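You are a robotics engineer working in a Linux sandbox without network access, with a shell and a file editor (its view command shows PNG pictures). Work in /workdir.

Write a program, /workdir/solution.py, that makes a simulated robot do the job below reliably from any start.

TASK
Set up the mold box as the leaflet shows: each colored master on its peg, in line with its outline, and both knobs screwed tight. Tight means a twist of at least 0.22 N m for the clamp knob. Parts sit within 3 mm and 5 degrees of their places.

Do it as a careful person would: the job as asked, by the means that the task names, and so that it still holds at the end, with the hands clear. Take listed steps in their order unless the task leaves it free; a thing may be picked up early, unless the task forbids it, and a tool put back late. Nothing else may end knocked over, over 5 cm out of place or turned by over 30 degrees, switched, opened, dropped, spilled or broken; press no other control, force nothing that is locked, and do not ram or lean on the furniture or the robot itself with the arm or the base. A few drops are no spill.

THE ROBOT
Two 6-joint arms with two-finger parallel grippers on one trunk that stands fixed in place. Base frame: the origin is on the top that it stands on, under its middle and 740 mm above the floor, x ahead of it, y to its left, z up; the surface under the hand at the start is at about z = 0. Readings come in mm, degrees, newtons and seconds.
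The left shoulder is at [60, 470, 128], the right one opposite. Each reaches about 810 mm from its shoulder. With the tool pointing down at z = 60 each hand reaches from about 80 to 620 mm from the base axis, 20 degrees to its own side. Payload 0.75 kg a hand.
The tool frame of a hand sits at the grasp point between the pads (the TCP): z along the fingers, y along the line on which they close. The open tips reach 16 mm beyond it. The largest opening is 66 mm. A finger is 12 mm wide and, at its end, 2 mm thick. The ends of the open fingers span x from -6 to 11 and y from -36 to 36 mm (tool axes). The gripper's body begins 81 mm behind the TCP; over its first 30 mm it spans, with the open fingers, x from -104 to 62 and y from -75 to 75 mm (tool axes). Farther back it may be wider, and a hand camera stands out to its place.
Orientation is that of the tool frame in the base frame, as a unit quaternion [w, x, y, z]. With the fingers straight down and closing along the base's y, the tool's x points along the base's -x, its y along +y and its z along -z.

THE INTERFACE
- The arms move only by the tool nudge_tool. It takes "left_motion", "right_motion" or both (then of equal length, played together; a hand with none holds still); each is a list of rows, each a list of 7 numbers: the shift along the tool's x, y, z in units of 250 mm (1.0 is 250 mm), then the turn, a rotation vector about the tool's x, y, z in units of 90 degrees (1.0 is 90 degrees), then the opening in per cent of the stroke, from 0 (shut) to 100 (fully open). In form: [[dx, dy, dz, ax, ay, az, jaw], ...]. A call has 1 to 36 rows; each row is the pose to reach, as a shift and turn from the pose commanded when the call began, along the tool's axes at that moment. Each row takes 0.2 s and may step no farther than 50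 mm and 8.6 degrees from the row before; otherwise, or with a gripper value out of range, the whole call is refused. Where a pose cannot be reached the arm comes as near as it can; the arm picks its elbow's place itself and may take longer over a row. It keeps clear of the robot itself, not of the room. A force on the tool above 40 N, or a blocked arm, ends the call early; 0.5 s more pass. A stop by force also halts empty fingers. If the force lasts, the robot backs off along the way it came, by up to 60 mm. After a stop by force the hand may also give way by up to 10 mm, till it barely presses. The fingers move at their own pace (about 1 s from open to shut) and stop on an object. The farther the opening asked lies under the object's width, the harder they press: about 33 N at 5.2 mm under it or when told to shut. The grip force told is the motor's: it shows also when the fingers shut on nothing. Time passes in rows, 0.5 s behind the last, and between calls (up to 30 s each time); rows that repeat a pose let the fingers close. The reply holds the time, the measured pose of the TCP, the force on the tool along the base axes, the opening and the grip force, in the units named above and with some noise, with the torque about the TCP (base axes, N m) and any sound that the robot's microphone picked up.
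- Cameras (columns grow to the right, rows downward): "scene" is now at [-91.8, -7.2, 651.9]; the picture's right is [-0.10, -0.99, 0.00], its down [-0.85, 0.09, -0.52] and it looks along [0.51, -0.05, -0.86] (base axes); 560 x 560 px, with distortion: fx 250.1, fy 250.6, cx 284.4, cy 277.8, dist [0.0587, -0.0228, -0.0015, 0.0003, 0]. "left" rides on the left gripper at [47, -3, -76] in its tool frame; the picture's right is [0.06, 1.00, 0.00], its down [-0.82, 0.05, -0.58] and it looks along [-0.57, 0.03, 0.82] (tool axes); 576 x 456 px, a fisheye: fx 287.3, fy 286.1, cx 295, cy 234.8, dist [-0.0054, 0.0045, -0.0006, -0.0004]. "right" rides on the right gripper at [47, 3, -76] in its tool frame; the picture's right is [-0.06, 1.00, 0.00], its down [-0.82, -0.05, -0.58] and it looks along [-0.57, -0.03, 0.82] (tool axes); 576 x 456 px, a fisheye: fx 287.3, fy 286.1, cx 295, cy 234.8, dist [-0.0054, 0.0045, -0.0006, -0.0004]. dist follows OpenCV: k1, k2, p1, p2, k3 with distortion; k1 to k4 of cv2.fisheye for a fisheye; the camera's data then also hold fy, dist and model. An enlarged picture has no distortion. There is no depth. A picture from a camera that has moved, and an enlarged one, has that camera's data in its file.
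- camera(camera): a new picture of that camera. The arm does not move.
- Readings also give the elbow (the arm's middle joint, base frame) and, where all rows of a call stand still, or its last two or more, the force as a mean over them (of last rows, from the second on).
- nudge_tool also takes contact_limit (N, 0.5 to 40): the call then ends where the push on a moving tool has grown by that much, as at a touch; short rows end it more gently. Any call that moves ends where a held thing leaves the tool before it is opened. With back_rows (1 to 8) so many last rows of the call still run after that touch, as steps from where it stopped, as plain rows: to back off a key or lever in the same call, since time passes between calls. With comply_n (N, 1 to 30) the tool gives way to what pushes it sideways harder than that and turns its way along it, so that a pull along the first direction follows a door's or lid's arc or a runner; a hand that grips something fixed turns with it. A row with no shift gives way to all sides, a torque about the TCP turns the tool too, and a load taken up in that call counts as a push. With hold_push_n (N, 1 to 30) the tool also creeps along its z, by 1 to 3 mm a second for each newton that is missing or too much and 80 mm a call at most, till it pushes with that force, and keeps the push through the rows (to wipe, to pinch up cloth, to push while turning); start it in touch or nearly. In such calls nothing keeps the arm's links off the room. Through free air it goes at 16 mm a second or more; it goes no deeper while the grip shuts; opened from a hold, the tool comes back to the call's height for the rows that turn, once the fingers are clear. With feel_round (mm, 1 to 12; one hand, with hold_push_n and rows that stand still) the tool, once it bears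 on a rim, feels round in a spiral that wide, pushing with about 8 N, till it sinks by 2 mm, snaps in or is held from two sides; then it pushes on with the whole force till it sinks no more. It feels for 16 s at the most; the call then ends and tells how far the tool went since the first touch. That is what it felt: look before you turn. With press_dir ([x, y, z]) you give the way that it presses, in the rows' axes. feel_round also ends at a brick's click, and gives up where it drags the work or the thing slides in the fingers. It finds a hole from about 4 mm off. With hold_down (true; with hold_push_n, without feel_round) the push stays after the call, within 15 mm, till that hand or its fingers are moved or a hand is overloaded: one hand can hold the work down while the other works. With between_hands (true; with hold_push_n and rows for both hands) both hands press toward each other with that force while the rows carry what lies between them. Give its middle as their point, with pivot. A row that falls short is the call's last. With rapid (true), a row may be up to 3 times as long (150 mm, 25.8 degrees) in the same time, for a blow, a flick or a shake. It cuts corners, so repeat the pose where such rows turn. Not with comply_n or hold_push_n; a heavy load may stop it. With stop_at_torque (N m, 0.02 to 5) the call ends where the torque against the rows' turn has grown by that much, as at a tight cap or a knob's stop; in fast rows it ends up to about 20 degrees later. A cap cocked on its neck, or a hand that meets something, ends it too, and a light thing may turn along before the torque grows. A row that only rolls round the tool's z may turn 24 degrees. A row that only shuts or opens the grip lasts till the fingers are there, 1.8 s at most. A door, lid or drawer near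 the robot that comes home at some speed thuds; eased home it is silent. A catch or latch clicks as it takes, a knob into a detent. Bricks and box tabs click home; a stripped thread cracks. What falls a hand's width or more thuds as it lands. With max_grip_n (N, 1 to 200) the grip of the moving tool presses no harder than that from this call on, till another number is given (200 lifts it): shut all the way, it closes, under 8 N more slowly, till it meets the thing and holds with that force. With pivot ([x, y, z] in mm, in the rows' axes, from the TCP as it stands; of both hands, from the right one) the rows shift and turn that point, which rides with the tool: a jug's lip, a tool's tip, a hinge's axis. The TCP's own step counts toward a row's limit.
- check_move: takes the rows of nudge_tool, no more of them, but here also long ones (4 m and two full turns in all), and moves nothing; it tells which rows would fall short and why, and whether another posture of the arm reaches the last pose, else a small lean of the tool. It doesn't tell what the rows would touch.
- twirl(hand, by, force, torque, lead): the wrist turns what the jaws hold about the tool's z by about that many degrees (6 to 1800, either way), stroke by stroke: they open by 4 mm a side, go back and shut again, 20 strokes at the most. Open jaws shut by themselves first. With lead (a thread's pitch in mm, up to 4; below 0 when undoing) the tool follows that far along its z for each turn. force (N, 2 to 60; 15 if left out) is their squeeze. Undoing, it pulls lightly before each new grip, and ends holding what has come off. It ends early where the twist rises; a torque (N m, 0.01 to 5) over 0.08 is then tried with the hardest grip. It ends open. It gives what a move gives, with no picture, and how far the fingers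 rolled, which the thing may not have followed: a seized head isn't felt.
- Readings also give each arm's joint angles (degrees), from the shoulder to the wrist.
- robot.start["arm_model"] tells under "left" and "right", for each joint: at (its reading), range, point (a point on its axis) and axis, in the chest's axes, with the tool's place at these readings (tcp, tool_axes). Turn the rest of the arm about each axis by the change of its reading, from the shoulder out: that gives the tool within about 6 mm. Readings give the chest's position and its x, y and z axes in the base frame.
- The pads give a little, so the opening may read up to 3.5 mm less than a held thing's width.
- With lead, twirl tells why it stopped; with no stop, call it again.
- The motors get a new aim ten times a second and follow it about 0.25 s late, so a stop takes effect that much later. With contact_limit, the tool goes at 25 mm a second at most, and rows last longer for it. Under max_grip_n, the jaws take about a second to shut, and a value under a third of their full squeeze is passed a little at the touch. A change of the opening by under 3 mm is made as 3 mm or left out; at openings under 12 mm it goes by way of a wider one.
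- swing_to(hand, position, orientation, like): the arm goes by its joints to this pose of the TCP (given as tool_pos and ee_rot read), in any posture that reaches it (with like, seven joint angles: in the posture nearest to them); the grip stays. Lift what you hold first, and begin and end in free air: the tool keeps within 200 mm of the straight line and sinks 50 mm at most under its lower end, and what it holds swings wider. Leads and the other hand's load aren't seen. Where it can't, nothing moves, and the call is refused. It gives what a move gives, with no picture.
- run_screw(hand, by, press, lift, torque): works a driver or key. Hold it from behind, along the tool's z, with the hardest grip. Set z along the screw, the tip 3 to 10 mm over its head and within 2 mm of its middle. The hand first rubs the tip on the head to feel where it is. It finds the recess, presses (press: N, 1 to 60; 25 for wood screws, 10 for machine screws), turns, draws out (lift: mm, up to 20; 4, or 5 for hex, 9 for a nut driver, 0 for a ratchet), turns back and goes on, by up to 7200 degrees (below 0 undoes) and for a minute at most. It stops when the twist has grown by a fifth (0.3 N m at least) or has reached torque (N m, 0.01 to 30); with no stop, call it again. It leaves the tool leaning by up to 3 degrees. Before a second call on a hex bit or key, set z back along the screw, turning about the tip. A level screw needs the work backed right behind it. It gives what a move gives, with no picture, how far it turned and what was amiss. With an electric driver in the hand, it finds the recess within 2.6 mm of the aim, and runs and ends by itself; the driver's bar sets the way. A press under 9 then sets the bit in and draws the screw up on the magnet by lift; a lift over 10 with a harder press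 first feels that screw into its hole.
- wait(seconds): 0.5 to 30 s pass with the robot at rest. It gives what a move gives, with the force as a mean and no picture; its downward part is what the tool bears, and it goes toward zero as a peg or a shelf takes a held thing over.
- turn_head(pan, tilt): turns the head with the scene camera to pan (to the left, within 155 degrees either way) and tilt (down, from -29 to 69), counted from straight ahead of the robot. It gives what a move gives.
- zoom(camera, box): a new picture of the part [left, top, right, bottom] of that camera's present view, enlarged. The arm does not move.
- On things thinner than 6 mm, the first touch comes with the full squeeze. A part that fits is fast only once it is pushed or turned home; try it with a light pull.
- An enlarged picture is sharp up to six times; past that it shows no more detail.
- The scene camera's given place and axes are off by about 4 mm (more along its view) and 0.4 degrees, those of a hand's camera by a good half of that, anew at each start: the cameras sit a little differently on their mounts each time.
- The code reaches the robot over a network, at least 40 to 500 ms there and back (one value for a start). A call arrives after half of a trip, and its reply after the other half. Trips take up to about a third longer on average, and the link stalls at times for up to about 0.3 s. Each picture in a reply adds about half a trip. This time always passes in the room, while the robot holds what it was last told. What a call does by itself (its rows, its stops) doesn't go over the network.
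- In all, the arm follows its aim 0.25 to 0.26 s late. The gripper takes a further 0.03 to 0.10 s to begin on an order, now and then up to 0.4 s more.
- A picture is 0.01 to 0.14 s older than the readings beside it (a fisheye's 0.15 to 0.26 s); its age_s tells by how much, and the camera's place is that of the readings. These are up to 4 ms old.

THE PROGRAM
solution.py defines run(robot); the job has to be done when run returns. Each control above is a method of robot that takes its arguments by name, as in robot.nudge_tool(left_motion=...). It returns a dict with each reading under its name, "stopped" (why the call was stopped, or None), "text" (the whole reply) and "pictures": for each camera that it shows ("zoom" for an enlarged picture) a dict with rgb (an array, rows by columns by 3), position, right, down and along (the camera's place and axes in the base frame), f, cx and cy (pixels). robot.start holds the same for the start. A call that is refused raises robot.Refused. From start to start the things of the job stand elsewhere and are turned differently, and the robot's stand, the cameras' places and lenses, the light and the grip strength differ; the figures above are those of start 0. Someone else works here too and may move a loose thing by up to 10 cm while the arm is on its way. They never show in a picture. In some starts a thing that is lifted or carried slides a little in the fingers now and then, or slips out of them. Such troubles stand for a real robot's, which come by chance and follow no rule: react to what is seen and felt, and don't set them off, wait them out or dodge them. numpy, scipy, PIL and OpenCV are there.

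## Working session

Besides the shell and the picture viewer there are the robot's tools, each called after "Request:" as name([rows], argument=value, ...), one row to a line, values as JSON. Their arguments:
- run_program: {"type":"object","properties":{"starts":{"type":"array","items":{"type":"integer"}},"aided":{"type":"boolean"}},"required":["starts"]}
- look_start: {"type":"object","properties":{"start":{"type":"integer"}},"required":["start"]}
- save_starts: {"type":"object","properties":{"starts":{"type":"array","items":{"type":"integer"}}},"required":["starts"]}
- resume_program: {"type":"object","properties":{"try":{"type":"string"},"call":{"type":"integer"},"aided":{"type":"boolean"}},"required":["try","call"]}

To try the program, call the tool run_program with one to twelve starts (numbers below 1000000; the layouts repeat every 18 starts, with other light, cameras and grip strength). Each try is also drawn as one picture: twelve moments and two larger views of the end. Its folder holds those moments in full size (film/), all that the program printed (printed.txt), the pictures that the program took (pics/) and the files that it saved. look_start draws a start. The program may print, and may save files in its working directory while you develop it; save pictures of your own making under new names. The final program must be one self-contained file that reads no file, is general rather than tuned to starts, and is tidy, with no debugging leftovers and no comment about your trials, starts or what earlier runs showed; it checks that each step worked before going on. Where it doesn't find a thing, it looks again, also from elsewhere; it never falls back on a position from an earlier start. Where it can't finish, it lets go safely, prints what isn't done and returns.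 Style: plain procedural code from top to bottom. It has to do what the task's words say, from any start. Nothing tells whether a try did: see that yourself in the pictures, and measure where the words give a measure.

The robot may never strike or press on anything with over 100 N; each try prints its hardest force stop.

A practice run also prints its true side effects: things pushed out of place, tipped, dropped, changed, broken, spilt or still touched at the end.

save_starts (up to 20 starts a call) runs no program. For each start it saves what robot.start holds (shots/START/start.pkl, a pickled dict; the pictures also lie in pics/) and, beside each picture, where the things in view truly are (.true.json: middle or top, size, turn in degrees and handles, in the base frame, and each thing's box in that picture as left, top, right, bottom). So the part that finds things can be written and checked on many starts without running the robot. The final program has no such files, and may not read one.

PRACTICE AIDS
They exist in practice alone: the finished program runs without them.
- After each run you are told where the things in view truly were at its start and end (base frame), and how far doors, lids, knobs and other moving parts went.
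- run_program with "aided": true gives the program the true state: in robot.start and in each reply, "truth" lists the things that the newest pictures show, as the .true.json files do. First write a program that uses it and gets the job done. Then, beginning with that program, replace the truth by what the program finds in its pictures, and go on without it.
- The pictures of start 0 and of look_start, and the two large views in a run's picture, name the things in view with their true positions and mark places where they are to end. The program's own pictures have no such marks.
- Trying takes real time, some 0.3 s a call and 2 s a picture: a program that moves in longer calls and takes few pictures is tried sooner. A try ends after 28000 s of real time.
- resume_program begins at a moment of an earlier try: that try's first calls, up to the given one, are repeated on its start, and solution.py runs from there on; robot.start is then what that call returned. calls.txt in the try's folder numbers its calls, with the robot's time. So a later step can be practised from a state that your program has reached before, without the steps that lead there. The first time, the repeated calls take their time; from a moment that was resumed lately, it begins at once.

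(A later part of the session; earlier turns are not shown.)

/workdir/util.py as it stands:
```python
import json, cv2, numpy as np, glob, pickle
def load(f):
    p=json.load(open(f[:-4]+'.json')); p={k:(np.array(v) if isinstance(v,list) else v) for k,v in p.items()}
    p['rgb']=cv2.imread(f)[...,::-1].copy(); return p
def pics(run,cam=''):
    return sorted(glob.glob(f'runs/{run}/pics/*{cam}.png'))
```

View /workdir/pics/r.png

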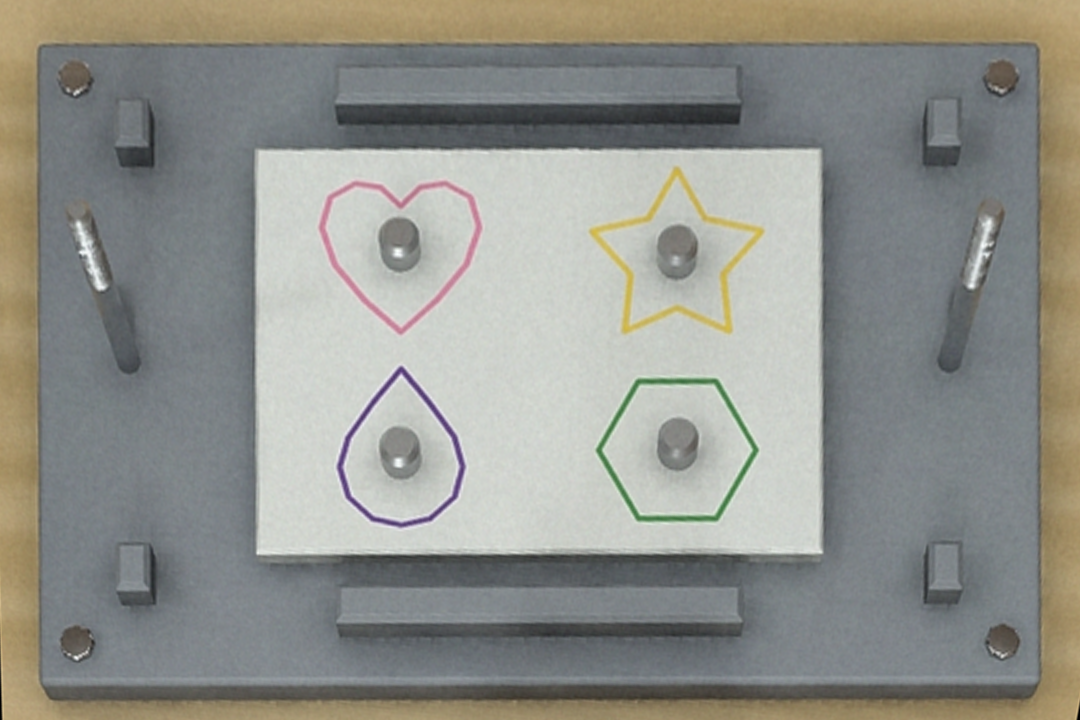

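```bash
cd /workdir; cat > dev0.py <<'E'
import numpy as np, cv2, pickle, time
from scipy.spatial.transform import Rotation as Rot
def R_of(q): return Rot.from_quat([q[1],q[2],q[3],q[0]]).as_matrix()
def down(yaw,tx=0,ty=0): return Rot.from_euler('xy',[tx,ty],degrees=True).as_matrix()@Rot.from_euler('z',yaw,degrees=True).as_matrix()@np.diag([-1.,1,-1])
LOG=[]
class W:
    def __init__(s,robot):
        s.robot=robot; s.r=robot.start; s.n=0; s.jaw={'left':100,'right':100}; s.cmd={h:s.pose(h) for h in s.jaw}
        LOG.append({a:b for a,b in s.r.items() if a!='pictures'})
    def call(s,name,tag=None,**k):
        r=getattr(s.robot,name)(**k); s.n+=1
        e={a:b for a,b in r.items() if a!='pictures'}; e['n']=s.n; e['name']=name; e['args']=k; e['tag']=tag
        e['pics']={c:{a:b for a,b in p.items() if a!='rgb'} for c,p in r['pictures'].items()}
        if 'left_tool_pos' in r: s.r=r
        e['last']={a:b for a,b in s.r.items() if a not in('pictures','text')}; e['cmd']=dict(s.cmd)
        if r.get('stopped'): print('STOP',s.n,r['stopped'])
        LOG.append(e); return r
    def pose(s,h): return np.array(s.r[h+'_tool_pos']),R_of(s.r[h+'_ee_rot'])
    def swing(s,h,p,R):
        q=Rot.from_matrix(R).as_quat(); s.cmd[h]=(np.array(p,float),R)
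        return s.call('swing_to',hand=h,position=list(map(float,p)),orientation=[q[3],q[0],q[1],q[2]])
    def path(s,h,poses,tag=None,**k):
        p0,R0=s.cmd[h]; s.cmd[h]=(np.array(poses[-1][0],float),poses[-1][1])
        return s.call('nudge_tool',tag,**{h+'_motion':[list(R0.T@(p-p0)/250)+list(Rot.from_matrix(R0.T@R).as_rotvec(degrees=True)/90)+[s.jaw[h]] for p,R in poses]},**k)
    def goto(s,h,p,R,jaw=None,step=30,tag=None,**k):
        if jaw is not None: s.jaw[h]=jaw
        p0,R0=s.cmd[h]; d=np.array(p)-p0; w=Rot.from_matrix(R0.T@R).as_rotvec()
        n=int(max(np.linalg.norm(d)/step,np.degrees(np.linalg.norm(w))/8))+1
        return s.path(h,[(p0+d*(i+1)/n,R0@Rot.from_rotvec(w*(i+1)/n).as_matrix()) for i in range(n)],tag,**k)
    def zoom(s,cam,c,half,tag=None):
        return s.call('zoom',tag,camera=cam,box=[c[0]-half,c[1]-half,c[0]+half,c[1]+half])
    def save(s): pickle.dump(LOG,open('log.pkl','wb'))
E
cat dev0.py - > solution.py <<'E'
def run(robot):
    t0=time.time()
    w=W(robot)
    w.swing('left',[300,400,240],down(0))
    w.swing('right',[300,-400,240],down(0))
    w.zoom('scene',[270,294],52)
    h='right'
    p=np.array([250.,0,110]); R=down(0)
    w.goto(h,[250,0,200],R); r=w.goto(h,p,R); print(r['text'])
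    for i in range(4): w.call('wait','creep',seconds=1)
    w.call('camera',camera=h)
    for ax in range(3):
        for k in list(range(2,14,2))+list(range(10,-14,-2))+list(range(-10,2,2)):
            w.goto(h,p+np.eye(3)[ax]*k,R,tag=f'ax{ax}')
            if k%4==0: w.call('camera',camera=h)
    for ax in range(3):
        for k in [1,2,3,2,1,0,-1,-2,-3,-2,-1,0]:
            w.goto(h,p,Rot.from_rotvec(np.eye(3)[ax]*k,degrees=True).as_matrix()@R,tag=f'rot{ax}')
            if k%3==0: w.call('camera',camera=h)
    print(time.time()-t0)
    for j in (100,75,50,25,12,0):
        w.goto(h,p,R,jaw=j); w.call('wait',seconds=1); w.call('camera',f'jaw{j}',camera=h); w.zoom(h,[295,200],120,f'jaw{j}')
    w.goto(h,p,R,jaw=100)
    print(time.time()-t0)
    w.save()
E
```

```text
(no output)
```

Request:
run_program(starts=[0])

```text
start 0: the program ran to its end; ended at 131 s after 191 calls; force stops 0; side effects: none; picture: runs/005_start0/film.png
truly, at the start (base frame, mm): heart master middle [7.0, -194.0, 9.0], turned 49.0 degrees; star master middle [546.0, -288.0, 9.0], turned -133.0 degrees; drop master middle [51.0, -95.0, 9.0], turned 44.0 degrees; hexagon master middle [526.0, -353.0, 9.0], turned -165.0 degrees; long wall middle [240.0, 267.0, 29.0], turned -89.0 degrees; short wall middle [198.0, 266.0, 29.0], turned -89.0 degrees; long wall middle [324.0, 268.0, 29.0], turned -89.0 degrees; short wall middle [282.0, 267.0, 29.0], turned -89.0 degrees; clamp frame middle [239.0, -306.0, 18.0], turned -95.0 degrees; clamp knob middle [84.0, 304.0, 10.0], turned 170.0 degrees; clamp knob middle [410.0, 237.0, 10.0], turned -169.0 degrees; wall rack middle [261.0, 267.0, 9.0], turned -89.0 degrees; leaflet middle [573.0, 82.0, 133.0],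 turned -97.0 degrees; frame rest middle [239.0, -306.0, 7.0], turned -95.0 degrees
truly, at the end (base frame, mm): heart master middle [7.0, -194.0, 9.0], turned 49.0 degrees; star master middle [546.0, -288.0, 9.0], turned -133.0 degrees; drop master middle [51.0, -95.0, 9.0], turned 44.0 degrees; hexagon master middle [526.0, -353.0, 9.0], turned -165.0 degrees; long wall middle [240.0, 267.0, 29.0], turned -89.0 degrees; short wall middle [198.0, 266.0, 29.0], turned -89.0 degrees; long wall middle [324.0, 268.0, 29.0], turned -89.0 degrees; short wall middle [282.0, 267.0, 29.0], turned -89.0 degrees; clamp frame middle [239.0, -306.0, 18.0], turned -95.0 degrees; clamp knob middle [84.0, 304.0, 10.0], turned 170.0 degrees; clamp knob middle [410.0, 237.0, 10.0], turned -169.0 degrees; wall rack middle [261.0, 267.0, 9.0], turned -89.0 degrees; frame rest middle [239.0, -306.0, 7.0], turned -95.0 degrees; leaflet middle [573.0, 82.0, 133.0], turned -97.0 degrees
clock: 8.2
left_tool_pos: [300.3, 398.6, 236.0]
left_ee_rot: [-0.008, 0.001, 1.0, 0.004]
left_force: [3.8, -1.8, 2.2]
left_wrist_torque: [0.05, 0.03, 0.09]
left_width: 65.9
left_grip_force: 0.0
left_joint angles: [16.6, -19.9, 0.0, 108.8, -0.1, 92.0, 16.5]
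left_elbow: [16.1, 483.1, 430.0]
right_tool_pos: [252.0, -4.4, 101.7]
right_ee_rot: [-0.005, 0.001, 1.0, -0.011]
right_force: [3.0, 5.7, 1.5]
right_wrist_torque: [-0.07, -0.03, 0.03]
right_width: 65.9
right_grip_force: 0.0
right_joint angles: [67.6, 32.8, 0.0, 66.1, 0.1, 82.6, 67.6]
right_elbow: [140.9, -273.9, 347.9]
right joints allow a turn about the tool's z of: [100.0, -240.0]
chest position: [0.0, -0.2, 127.7]
chest axes: [[1.0, 0.0, 0.0], [0.0, 1.0, 0.0], [0.0, 0.0, 1.0]]
head pan, tilt: [-6.0, 58.8]
129.4639778137207
154.145578622818
```

```bash
cd /workdir; cat > t2.py <<'E'
from util import *
from dev0 import R_of, Rot
np.set_printoptions(precision=1,suppress=True,linewidth=200)
L=pickle.load(open('runs/005_start0/log.pkl','rb'))
for e in L[1:]:
    if e['tag'] in('creep','ax0','ax1','ax2','rot0','rot1'):
        p,R=e['cmd']['right']; r=e['last']
        if e['tag'].startswith('ax') and False: continue
        print(e['tag'],p-[250,0,110],np.array(r['right_tool_pos'])-[250,0,110],Rot.from_matrix(R@np.diag([-1,1,-1])).as_rotvec(degrees=True),Rot.from_matrix(R_of(r['right_ee_rot'])@np.diag([-1,1,-1])).as_rotvec(degrees=True),np.array(r['right_force']))
E
python3 t2.py | sed 's/  */ /g'
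```

```text
creep [0. 0. 0.] [ 1.9 -4.3 -9. ] [0. 0. 0.] [-1.3 0.6 -0.1] [0.6 3.9 2.1]
creep [0. 0. 0.] [ 1.8 -4.5 -9.2] [0. 0. 0.] [-1.4 0.6 -0.1] [2.4 3.8 2.3]
creep [0. 0. 0.] [ 1.7 -4.5 -9.3] [0. 0. 0.] [-1.4 0.7 -0.1] [1.3 2.4 1.3]
creep [0. 0. 0.] [ 1.6 -4.6 -9.5] [0. 0. 0.] [-1.4 0.7 -0.1] [1. 3.1 1.4]
ax0 [2. 0. 0.] [ 1.6 -4.7 -9.5] [0. 0. 0.] [-1.4 0.7 -0.1] [-0.3 -1.2 -0.1]
ax0 [4. 0. 0.] [ 1.9 -4. -9.3] [0. 0. 0.] [-1.4 0.7 -0.1] [-4. -9.4 -0.9]
ax0 [6. 0. 0.] [ 2.2 -3.3 -9.5] [0. 0. 0.] [-1.4 0.7 -0.1] [-4.7 -8.8 -1. ]
ax0 [8. 0. 0.] [ 5. -3.1 -9. ] [0. 0. 0.] [-1.4 0.7 -0.2] [-4.4 -9.1 -2.2]
ax0 [10. 0. 0.] [ 6. -2.9 -8.9] [0. 0. 0.] [-1.4 0.7 -0.1] [-4.8 -9.6 -1.9]
ax0 [12. 0. 0.] [ 8. -3.1 -9.6] [0. 0. 0.] [-1.4 0.7 -0.1] [ -4.3 -11.1 -0.6]
ax0 [10. 0. 0.] [ 8.1 -3.1 -9.6] [0. 0. 0.] [-1.4 0.7 -0.1] [-3.6 -9.3 -1.7]
ax0 [8. 0. 0.] [ 8.2 -2.9 -9.6] [0. 0. 0.] [-1.4 0.7 -0.1] [0.8 0.2 0.5]
ax0 [6. 0. 0.] [ 8.2 -2.6 -9.7] [0. 0. 0.] [-1.3 0.7 -0.1] [0.8 2.8 0.8]
ax0 [4. 0. 0.] [ 5.9 -2.4 -11.8] [0. 0. 0.] [-1.5 0.7 0. ] [2.9 5.7 1.7]
ax0 [2. 0. 0.] [ 3.8 -2.6 -13.7] [0. 0. 0.] [-1.6 0.8 0. ] [4.4 7.8 0.5]
ax0 [0. 0. 0.] [ 1.3 -1.9 -13.9] [0. 0. 0.] [-1.7 0.8 0.1] [2.6 6.7 0.7]
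ax0 [-2. 0. 0.] [ -0.3 -2.7 -16.4] [0. 0. 0.] [-1.9 0.9 0. ] [4.9 9.4 0.7]
ax0 [-4. 0. 0.] [ -3.2 -2.4 -16.9] [0. 0. 0.] [-2.1 0.9 0.1] [ 5.1 10.7 0.4]
ax0 [-6. 0. 0.] [ -4.4 -1.8 -16.9] [0. 0. 0.] [-2.1 0.9 0.1] [ 5. 9.4 -0.2]
ax0 [-8. 0. 0.] [ -6.6 -1.3 -17.1] [0. 0. 0.] [-2.1 0.9 0.1] [ 4.4 11.6 0.2]
ax0 [-10. 0. 0.] [ -8.2 -2.4 -17.7] [0. 0. 0.] [-2.2 0.9 0. ] [ 4. 11.1 0. ]
ax0 [-12. 0. 0.] [ -9.4 -2.1 -17.7] [0. 0. 0.] [-2.1 0.9 0. ] [ 4.1 10.7 -0.8]
ax0 [-10. 0. 0.] [ -9.7 -2. -17.8] [0. 0. 0.] [-2.1 0.9 0. ] [ 2.7 6.1 -0.3]
ax0 [-8. 0. 0.] [ -9.8 -2.2 -17.6] [0. 0. 0.] [-2.2 0.9 0. ] [ 0.1 4. -2. ]
ax0 [-6. 0. 0.] [ -9.2 -2.4 -17.4] [0. 0. 0.] [-2.1 0.9 -0.1] [ 0.6 3.3 -1.1]
ax0 [-4. 0. 0.] [ -7.8 -3. -16.8] [0. 0. 0.] [-2.2 1. -0.1] [-1. -3.2 -3.1]
ax0 [-2. 0. 0.] [ -5.9 -2.8 -15.1] [0. 0. 0.] [-1.9 0.9 -0.1] [-2.7 -4.6 -3.3]
ax0 [0. 0. 0.] [ -3.6 -3.3 -14.3] [0. 0. 0.] [-1.8 0.9 -0.1] [-3. -6.3 -1.4]
ax1 [0. 2. 0.] [ -2.8 -1.3 -11.2] [0. 0. 0.] [-1.6 0.7 -0.1] [-4.2 -7.6 -2.2]
ax1 [0. 4. 0.] [-2.2 0.3 -9.7] [0. 0. 0.] [-1.4 0.7 -0.1] [-4.1 -9.6 -2. ]
ax1 [0. 6. 0.] [ -1.4 2.5 -10. ] [0. 0. 0.] [-1.5 0.7 -0.1] [-3.7 -9.1 -1.7]
ax1 [0. 8. 0.] [ -0.8 3.9 -10.1] [0. 0. 0.] [-1.5 0.7 -0.1] [ -4.5 -10.6 -2.2]
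ax1 [ 0. 10. 0.] [ -0.5 5. -10. ] [0. 0. 0.] [-1.5 0.7 -0.1] [ -3.8 -10. -1. ]
ax1 [ 0. 12. 0.] [ 0.5 7.1 -9.5] [0. 0. 0.] [-1.4 0.7 0. ] [-4.1 -9.3 -1.7]
ax1 [ 0. 10. 0.] [ 0.7 7.8 -9.6] [0. 0. 0.] [-1.3 0.6 0. ] [0.2 2.1 0.7]
ax1 [0. 8. 0.] [ 0.1 6.2 -13. ] [0. 0. 0.] [-1.6 0.7 0. ] [3.3 7.2 1.2]
ax1 [0. 6. 0.] [ -0.9 4.6 -16.8] [0. 0. 0.] [-1.9 0.9 -0.1] [ 3.9 10.3 1. ]
ax1 [0. 4. 0.] [ -1.3 2.5 -18. ] [0. 0. 0.] [-2.1 1. -0.1] [ 4.2 12.2 0.4]
ax1 [0. 2. 0.] [ -2.1 0.9 -18.7] [0. 0. 0.] [-2.1 1. -0.1] [ 5.4 10.9 0.7]
ax1 [0. 0. 0.] [ -2.6 -0.4 -18.7] [0. 0. 0.] [-2.1 1. -0.1] [ 4.2 11.3 0.3]
ax1 [ 0. -2. 0.] [ -3.4 -2.2 -17.8] [0. 0. 0.] [-2.2 1. -0.1] [ 3.5 10.7 -0.9]
ax1 [ 0. -4. 0.] [ -3.7 -4.1 -17.6] [0. 0. 0.] [-2.1 1. -0.1] [ 3.4 11.4 0.3]
ax1 [ 0. -6. 0.] [ -3. -6.4 -17.8] [0. 0. 0.] [-2.1 1. -0.1] [ 3.9 10.3 -0.2]
ax1 [ 0. -8. 0.] [ -3.3 -8. -17.9] [0. 0. 0.] [-2.1 1. -0.1] [ 3.5 10.9 0.1]
ax1 [ 0. -10. 0.] [ -2.9 -9.8 -17.4] [0. 0. 0.] [-2.1 1. -0.1] [ 3.5 10.8 -0.2]
ax1 [ 0. -12. 0.] [ -2.8 -12.5 -17. ] [0. 0. 0.] [-2.1 1. -0.1] [ 3. 10.2 0. ]
ax1 [ 0. -10. 0.] [ -2.8 -12.7 -17.3] [0. 0. 0.] [-2.1 1. -0.1] [ 0.4 3.3 -1.9]
ax1 [ 0. -8. 0.] [ -2.5 -12.2 -15.7] [0. 0. 0.] [-2.1 1. -0.1] [-2. -4.3 -2.3]
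ax1 [ 0. -6. 0.] [ -2.1 -10.5 -12. ] [0. 0. 0.] [-1.7 0.8 -0.1] [-2.2 -5.9 -2.4]
ax1 [ 0. -4. 0.] [-1. -8.4 -9.6] [0. 0. 0.] [-1.4 0.7 -0.1] [-4.2 -9.6 -1.6]
ax1 [ 0. -2. 0.] [-0.2 -6.4 -9. ] [0. 0. 0.] [-1.4 0.7 -0.1] [-3.5 -8.6 -1.4]
ax1 [0. 0. 0.] [-0.1 -4.5 -9.9] [0. 0. 0.] [-1.4 0.7 0. ] [ -3.6 -10. -1.5]
ax2 [0. 0. 2.] [ 0. -4.1 -7.9] [0. 0. 0.] [-1.5 0.7 0. ] [-3.2 -9.1 -0.9]
ax2 [0. 0. 4.] [-0.1 -3.8 -6.2] [0. 0. 0.] [-1.5 0.7 0. ] [-3.4 -9.3 -2. ]
ax2 [0. 0. 6.] [-0.5 -4.4 -5.8] [0. 0. 0.] [-1.6 0.8 0. ] [-3.2 -7.8 -2.2]
ax2 [0. 0. 8.] [-0.1 -3.9 -3.4] [0. 0. 0.] [-1.6 0.8 0. ] [-2.8 -8.9 -2. ]
ax2 [ 0. 0. 10.] [-0.3 -3.8 -2.8] [0. 0. 0.] [-1.7 0.8 0. ] [-1.1 -6.4 -2.2]
ax2 [ 0. 0. 12.] [-0.2 -3.6 -0.9] [0. 0. 0.] [-1.7 0.8 0. ] [-2.6 -8.9 -2.4]
ax2 [ 0. 0. 10.] [ 0.4 -3. -0.7] [0. 0. 0.] [-1.5 0.7 0. ] [ 0.4 -1.2 0. ]
ax2 [0. 0. 8.] [ 0.6 -2.2 -0.7] [0. 0. 0.] [-1.3 0.7 0. ] [0.7 0.1 1.4]
ax2 [0. 0. 6.] [ 0.5 -1.9 -2. ] [0. 0. 0.] [-1.1 0.6 0. ] [1.4 3.3 2.5]
ax2 [0. 0. 4.] [ 0.8 -1.5 -2.6] [0. 0. 0.] [-0.9 0.5 0. ] [1.6 2. 2.9]
ax2 [0. 0. 2.] [ 0.3 -1.7 -5.5] [0. 0. 0.] [-1. 0.5 0. ] [1.7 2.2 1.8]
ax2 [0. 0. 0.] [ 0.5 -1.3 -5.8] [0. 0. 0.] [-0.9 0.5 0. ] [1.5 1.6 2.3]
ax2 [ 0. 0. -2.] [ 0.6 -1.9 -7.8] [0. 0. 0.] [-0.9 0.5 0. ] [0.6 0.5 3. ]
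ax2 [ 0. 0. -4.] [ 0.6 -1.3 -8.8] [0. 0. 0.] [-0.8 0.5 0. ] [1.3 1.5 2.3]
ax2 [ 0. 0. -6.] [ 0.4 -2. -11.8] [0. 0. 0.] [-0.9 0.5 0. ] [0.4 2. 2.2]
ax2 [ 0. 0. -8.] [ 0.5 -1.7 -12.9] [0. 0. 0.] [-0.7 0.3 0. ] [1.2 1.4 2.6]
ax2 [ 0. 0. -10.] [ 0.8 -1. -14.6] [0. 0. 0.] [-0.7 0.3 0. ] [0.5 1.1 1.8]
ax2 [ 0. 0. -12.] [ 0.7 -1.4 -16.9] [0. 0. 0.] [-0.8 0.5 0. ] [0.9 1.1 2.8]
ax2 [ 0. 0. -10.] [ 0.4 -1.9 -17.1] [0. 0. 0.] [-0.9 0.5 0. ] [-1.9 -3.5 0.6]
ax2 [ 0. 0. -8.] [ 0.1 -2.5 -17.2] [0. 0. 0.] [-1.1 0.6 0. ] [-1.1 -3.3 0.3]
ax2 [ 0. 0. -6.] [ -0.5 -3.7 -17.2] [0. 0. 0.] [-1.5 0.7 0. ] [-2. -5.8 -1. ]
ax2 [ 0. 0. -4.] [ -0.9 -4.5 -16.5] [0. 0. 0.] [-1.7 0.8 0. ] [-2.6 -6.9 -2. ]
ax2 [ 0. 0. -2.] [ -0.9 -4.1 -14.7] [0. 0. 0.] [-1.8 0.9 0. ] [-3.1 -7.7 -2.3]
ax2 [0. 0. 0.] [ -0.8 -4. -13.7] [0. 0. 0.] [-1.8 0.9 0. ] [-1.6 -6.2 -2.1]
rot0 [0. 0. 0.] [ -0.5 -1.4 -14.5] [1. 0. 0.] [-1. 0.7 0. ] [ 3.7 7.5 -0.3]
rot0 [0. 0. 0.] [ -1.3 -0.8 -18.2] [2. 0. 0.] [-0.1 0.6 -0.1] [ 3.9 10.3 -0.2]
rot0 [0. 0. 0.] [ -2.6 -1.5 -18. ] [3. 0. 0.] [ 0.7 0.6 -0.1] [ 3.7 10.1 0.4]
rot0 [0. 0. 0.] [ -3.3 -4.1 -17.4] [2. 0. 0.] [ 0. 0.9 -0.1] [-1. -3.4 -2.8]
rot0 [0. 0. 0.] [ -1.7 -4.5 -11. ] [1. 0. 0.] [-0.5 0.5 0. ] [-2.8 -8.3 -2.3]
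rot0 [0. 0. 0.] [-1. -4.9 -9.5] [0. 0. 0.] [-1.3 0.6 0. ] [-3.5 -9.9 -1.4]
rot0 [0. 0. 0.] [-0.4 -4.4 -9.6] [-1. 0. 0.] [-2.1 0.8 0.1] [ -4.1 -10.3 -1.4]
rot0 [0. 0. 0.] [ 0.2 -5.2 -9.4] [-2. 0. 0.] [-3.2 0.5 0.1] [-3. -9.3 -2.3]
rot0 [0. 0. 0.] [-0.2 -4.3 -9.2] [-3. 0. 0.] [-4.1 0.5 0.3] [-3.2 -9.5 -1.1]
rot0 [0. 0. 0.] [ 0.3 -1.8 -9.7] [-2. 0. 0.] [-3.3 0.3 0. ] [2.9 4.6 2.4]
rot0 [0. 0. 0.] [ -0.9 -1.1 -15.6] [-1. 0. 0.] [-3. 0.6 0. ] [2.4 8.6 0.9]
rot0 [0. 0. 0.] [ -2.4 -0.4 -18. ] [-0. 0. 0.] [-2.1 0.7 0. ] [ 4.1 11.1 -0.5]
rot1 [0. 0. 0.] [ -2.7 -1.6 -18.1] [ 0. 1. -0.] [-1.8 1.6 -0.1] [ 2. 6.4 -1.1]
rot1 [0. 0. 0.] [ -3.9 -3.2 -17.3] [ 0. 2. -0.] [-1.9 2.7 -0.1] [-2.2 -4.2 -1.5]
rot1 [0. 0. 0.] [ -2.6 -3.7 -13.9] [ 0. 3. -0.] [-1.8 3.6 -0.2] [-2.7 -6.2 -1.9]
rot1 [0. 0. 0.] [ 0.3 -2.8 -14. ] [ 0. 2. -0.] [-1.5 2.9 -0.2] [2.4 4.6 1.4]
rot1 [0. 0. 0.] [ 0.4 -2.5 -14.1] [ 0. 1. -0.] [-1.8 1.8 -0.1] [3. 5.8 0.1]
rot1 [0. 0. 0.] [ 1.5 -2.2 -16.6] [0. 0. 0.] [-1.8 1.1 -0.1] [5. 9.9 0.1]
rot1 [0. 0. 0.] [ 0.9 -1.9 -17.9] [ 0. -1. 0.] [-2.1 0.3 0. ] [4.3 9.7 0.6]
rot1 [0. 0. 0.] [ 0.9 -1.7 -17.8] [ 0. -2. 0.] [-1.8 -0.9 0.1] [ 3.9 10.2 1. ]
rot1 [0. 0. 0.] [ 0.6 -2.3 -18.4] [ 0. -3. 0.] [-1.9 -1.9 0.1] [ 3.6 8. -1.1]
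rot1 [0. 0. 0.] [ -0.8 -2.7 -18.1] [ 0. -2. 0.] [-1.9 -1.4 0.1] [ 1.5 3.5 -2.2]
rot1 [0. 0. 0.] [ -3.2 -3.4 -17.8] [ 0. -1. 0.] [-2.2 -0.3 0.1] [-2.4 -3.6 -2.9]
rot1 [0. 0. 0.] [ -2.9 -2.8 -13.4] [ 0. -0. -0.] [-1.9 0.5 0. ] [-2.7 -7.1 -1.9]
```

```bash
cd /workdir; cat > kin.py <<'E'
import numpy as np
from scipy.spatial.transform import Rotation as Rot
def pose(R=None,p=(0,0,0)):
    T=np.eye(4); T[:3,3]=p
    if R is not None: T[:3,:3]=R
    return T
def rot(w): return Rot.from_rotvec(w).as_matrix()
def arm_of(start,h):
    m=start['arm_model'][h]; J=[0,1,3,4,5,6]; c=np.array(start['chest position'])
    ax=np.array(m['axis'])[J]; ax/=np.linalg.norm(ax,axis=1)[:,None]
    return dict(at=np.radians(m['at'])[J],point=np.array(m['point'])[J]+c,axis=ax,tool=pose(Rot.from_matrix(np.array(m['tool_axes']).T).as_matrix(),np.array(m['tcp'])+c),range=np.radians(m['range'])[J])
def fk(a,q):
    T=np.eye(4); ax=[]; pt=[]
    for i in range(6):
        ax.append(T[:3,:3]@a['axis'][i]); pt.append(T[:3,:3]@a['point'][i]+T[:3,3])
        R=rot(a['axis'][i]*(q[i]-a['at'][i])); T=T@pose(R,a['point'][i]-R@a['point'][i])
    T=T@a['tool']; ax=np.array(ax); pt=np.array(pt)
    return T,np.vstack([np.cross(ax,T[:3,3]-pt).T,ax.T]),pt,ax
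def ik(a,T,q):
    q=np.array(q,float)
    for _ in range(20):
        F,J,_,_=fk(a,q); e=np.r_[T[:3,3]-F[:3,3],Rot.from_matrix(T[:3,:3]@F[:3,:3].T).as_rotvec()]
        d=np.linalg.solve(J,e); q+=np.clip(d,-.3,.3)
        if abs(d).max()<1e-7: break
    return q
E
cat > t3.py <<'E'
from util import *
from kin import *
from dev0 import R_of
import matplotlib
E
python3 t3.py; cat > plot.py <<'E'
import cv2, numpy as np
COL=[(200,0,0),(0,0,220),(0,150,0),(0,140,220),(160,0,160),(120,120,0),(0,0,0)]
def plot(panels,out,W=1200,H=130):
    ims=[]
    for name,series in panels:
        im=np.full((H,W,3),255,np.uint8)
        series=[(np.arange(len(s)),np.asarray(s)) if not isinstance(s,tuple) else s for s in series]
        xs=np.concatenate([s[0] for s in series]); ys=np.concatenate([s[1] for s in series]); x0,x1,y0,y1=xs.min(),xs.max(),np.nanmin(ys),np.nanmax(ys)+1e-9
        f=lambda x,y:(int(60+(x-x0)/(x1-x0+1e-9)*(W-70)),int(H-8-(y-y0)/(y1-y0)*(H-16)))
        if y0<0<y1: cv2.line(im,f(x0,0),f(x1,0),(200,200,200))
        for (x,y),c in zip(series,COL):
            P=[f(a,b) for a,b in zip(x,y)]
            for a in P: cv2.circle(im,a,2,c,-1)
            if (np.diff(x)>0).all():
                for a,b in zip(P,P[1:]): cv2.line(im,a,b,c,1,cv2.LINE_AA)
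        cv2.putText(im,f'{y1:.2f}',(2,14),0,.4,(0,0,0)); cv2.putText(im,f'{y0:.2f}',(2,H-4),0,.4,(0,0,0)); cv2.putText(im,name,(2,H//2),0,.45,(0,0,0)); im[-1]=0
        ims.append(im)
    cv2.imwrite(out,np.vstack(ims))
E
cat > t3.py <<'E'
from util import *
from kin import *
from dev0 import R_of
from plot import plot
np.set_printoptions(precision=2,suppress=True,linewidth=200)
L=pickle.load(open('runs/005_start0/log.pkl','rb'))
a=arm_of(L[0],'right'); Q=[];C=[];E=[]
for e in L[1:]:
    if e['tag'] and e['tag'][:2] in('cr','ax','ro'):
        p,R=e['cmd']['right']; r=e['last']; q0=np.radians(r['right_joint angles'])[[0,1,3,4,5,6]]
        q=ik(a,pose(R_of(r['right_ee_rot']),r['right_tool_pos']),q0); E.append(q-q0); Q.append(q); C.append(ik(a,pose(R,p),q0))
Q,C,E=np.degrees([Q,C,E]); print(E.mean(0),E.std(0))
P=[]
for j in range(6): P.append((f'q{j}',[C[:,j]-C[0,j],Q[:,j]-C[0,j],Q[:,j]-C[:,j]]))
plot(P,'pics/p.png',H=160)
print((Q-C).min(0),(Q-C).max(0))
T,J,pt,ax=fk(a,np.zeros(6)); print(T,pt,ax)
T,J,pt,ax=fk(arm_of(L[0],'left'),np.zeros(6)); print(T,pt,ax)
E
python3 t3.py
```

```text
[ 0.    0.02 -0.09 -0.01  0.06  0.02] [0.04 0.05 0.08 0.06 0.07 0.05]
[-0.42  0.24 -0.49 -0.37 -0.45 -0.48] [0.35 2.23 1.44 0.48 0.65 0.72]
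[[   1.     -0.     -0.    119.45]
 [   0.      1.     -0.   -470.26]
 [   0.      0.      1.    927.5 ]
 [   0.      0.      0.      1.  ]] [[  60.   -470.2    79.7 ]
 [  60.   -470.2   127.7 ]
 [ 119.52 -470.2   427.78]
 [ 119.59 -470.19  627.74]
 [ 119.58 -470.15  727.76]
 [ 119.51 -470.21  832.48]] [[ 0.  0.  1.]
 [-0.  1.  0.]
 [-0.  1.  0.]
 [-0. -0.  1.]
 [-0.  1.  0.]
 [-0. -0.  1.]]
[[  1.     0.    -0.   119.52]
 [ -0.     1.    -0.   469.71]
 [  0.     0.     1.   927.51]
 [  0.     0.     0.     1.  ]] [[ 60.   469.8   79.7 ]
 [ 60.   469.8  127.7 ]
 [119.54 469.76 427.77]
 [119.58 469.82 627.75]
 [119.6  469.74 727.76]
 [119.65 469.79 832.48]] [[ 0.  0. -1.]
 [-0.  1.  0.]
 [-0.  1.  0.]
 [ 0.  0. -1.]
 [-0.  1.  0.]
 [-0.  0. -1.]]Traceback (most recent call last):
  File "/workdir/t3.py", line 4, in <module>
    import matplotlib
ModuleNotFoundError: No module named 'matplotlib'
```

View /workdir/pics/p.png

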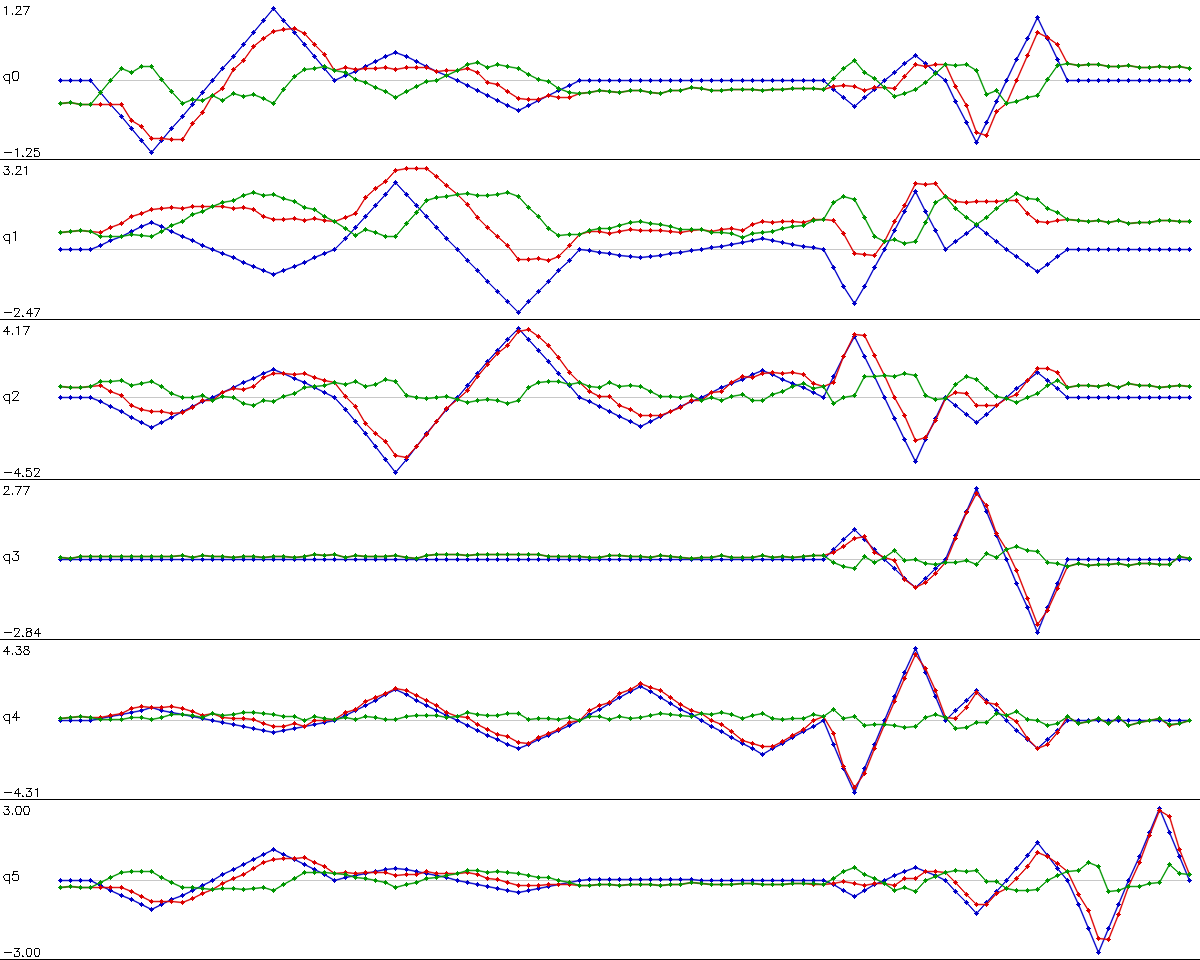

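```bash
cd /workdir; cat >> util.py <<'E'
def logpics(run):
    L=pickle.load(open(f'runs/{run}/log.pkl','rb'))
    fs=[f for f in sorted(glob.glob(f'runs/{run}/pics/*.png'),key=lambda f:int(f.split('/')[-1].split('_')[0])) if not f.split('/')[-1].startswith('000_')]
    es=[e for e in L[1:] if e['pics']]
    assert len(fs)==len(es),(len(fs),len(es))
    for e,f in zip(es,fs): e['file']=f
    return L,es
E
cat > t4.py <<'E'
from util import *
L,es=logpics('005_start0')
ims=[]
for e in es:
    if e['tag'] in('jaw100','jaw50','jaw12') and e['name']=='zoom':
        p=load(e['file']); print(e['file'],e['last']['right_width'],p['f'],p['cx'],p['cy'])
        ims.append((255*(p['rgb']/255.)**.5).astype('u1'))
cv2.imwrite('pics/c.png',np.hstack(ims)[...,::-1])
print([(e['tag'],e['last']['right_width']) for e in es if e['tag']])
E
python3 t4.py
```

```text
runs/005_start0/pics/190_zoom.png 65.9 577.3 287.8 379.8
runs/005_start0/pics/199_zoom.png 32.9 577.3 287.8 379.8
runs/005_start0/pics/208_zoom.png 8.1 577.3 287.8 379.8
[('jaw100', 65.9), ('jaw100', 65.9), ('jaw75', 50.0), ('jaw75', 50.0), ('jaw50', 32.9), ('jaw50', 32.9), ('jaw25', 15.9), ('jaw25', 15.9), ('jaw12', 8.1), ('jaw12', 8.1), ('jaw0', 0.0), ('jaw0', 0.0)]
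```

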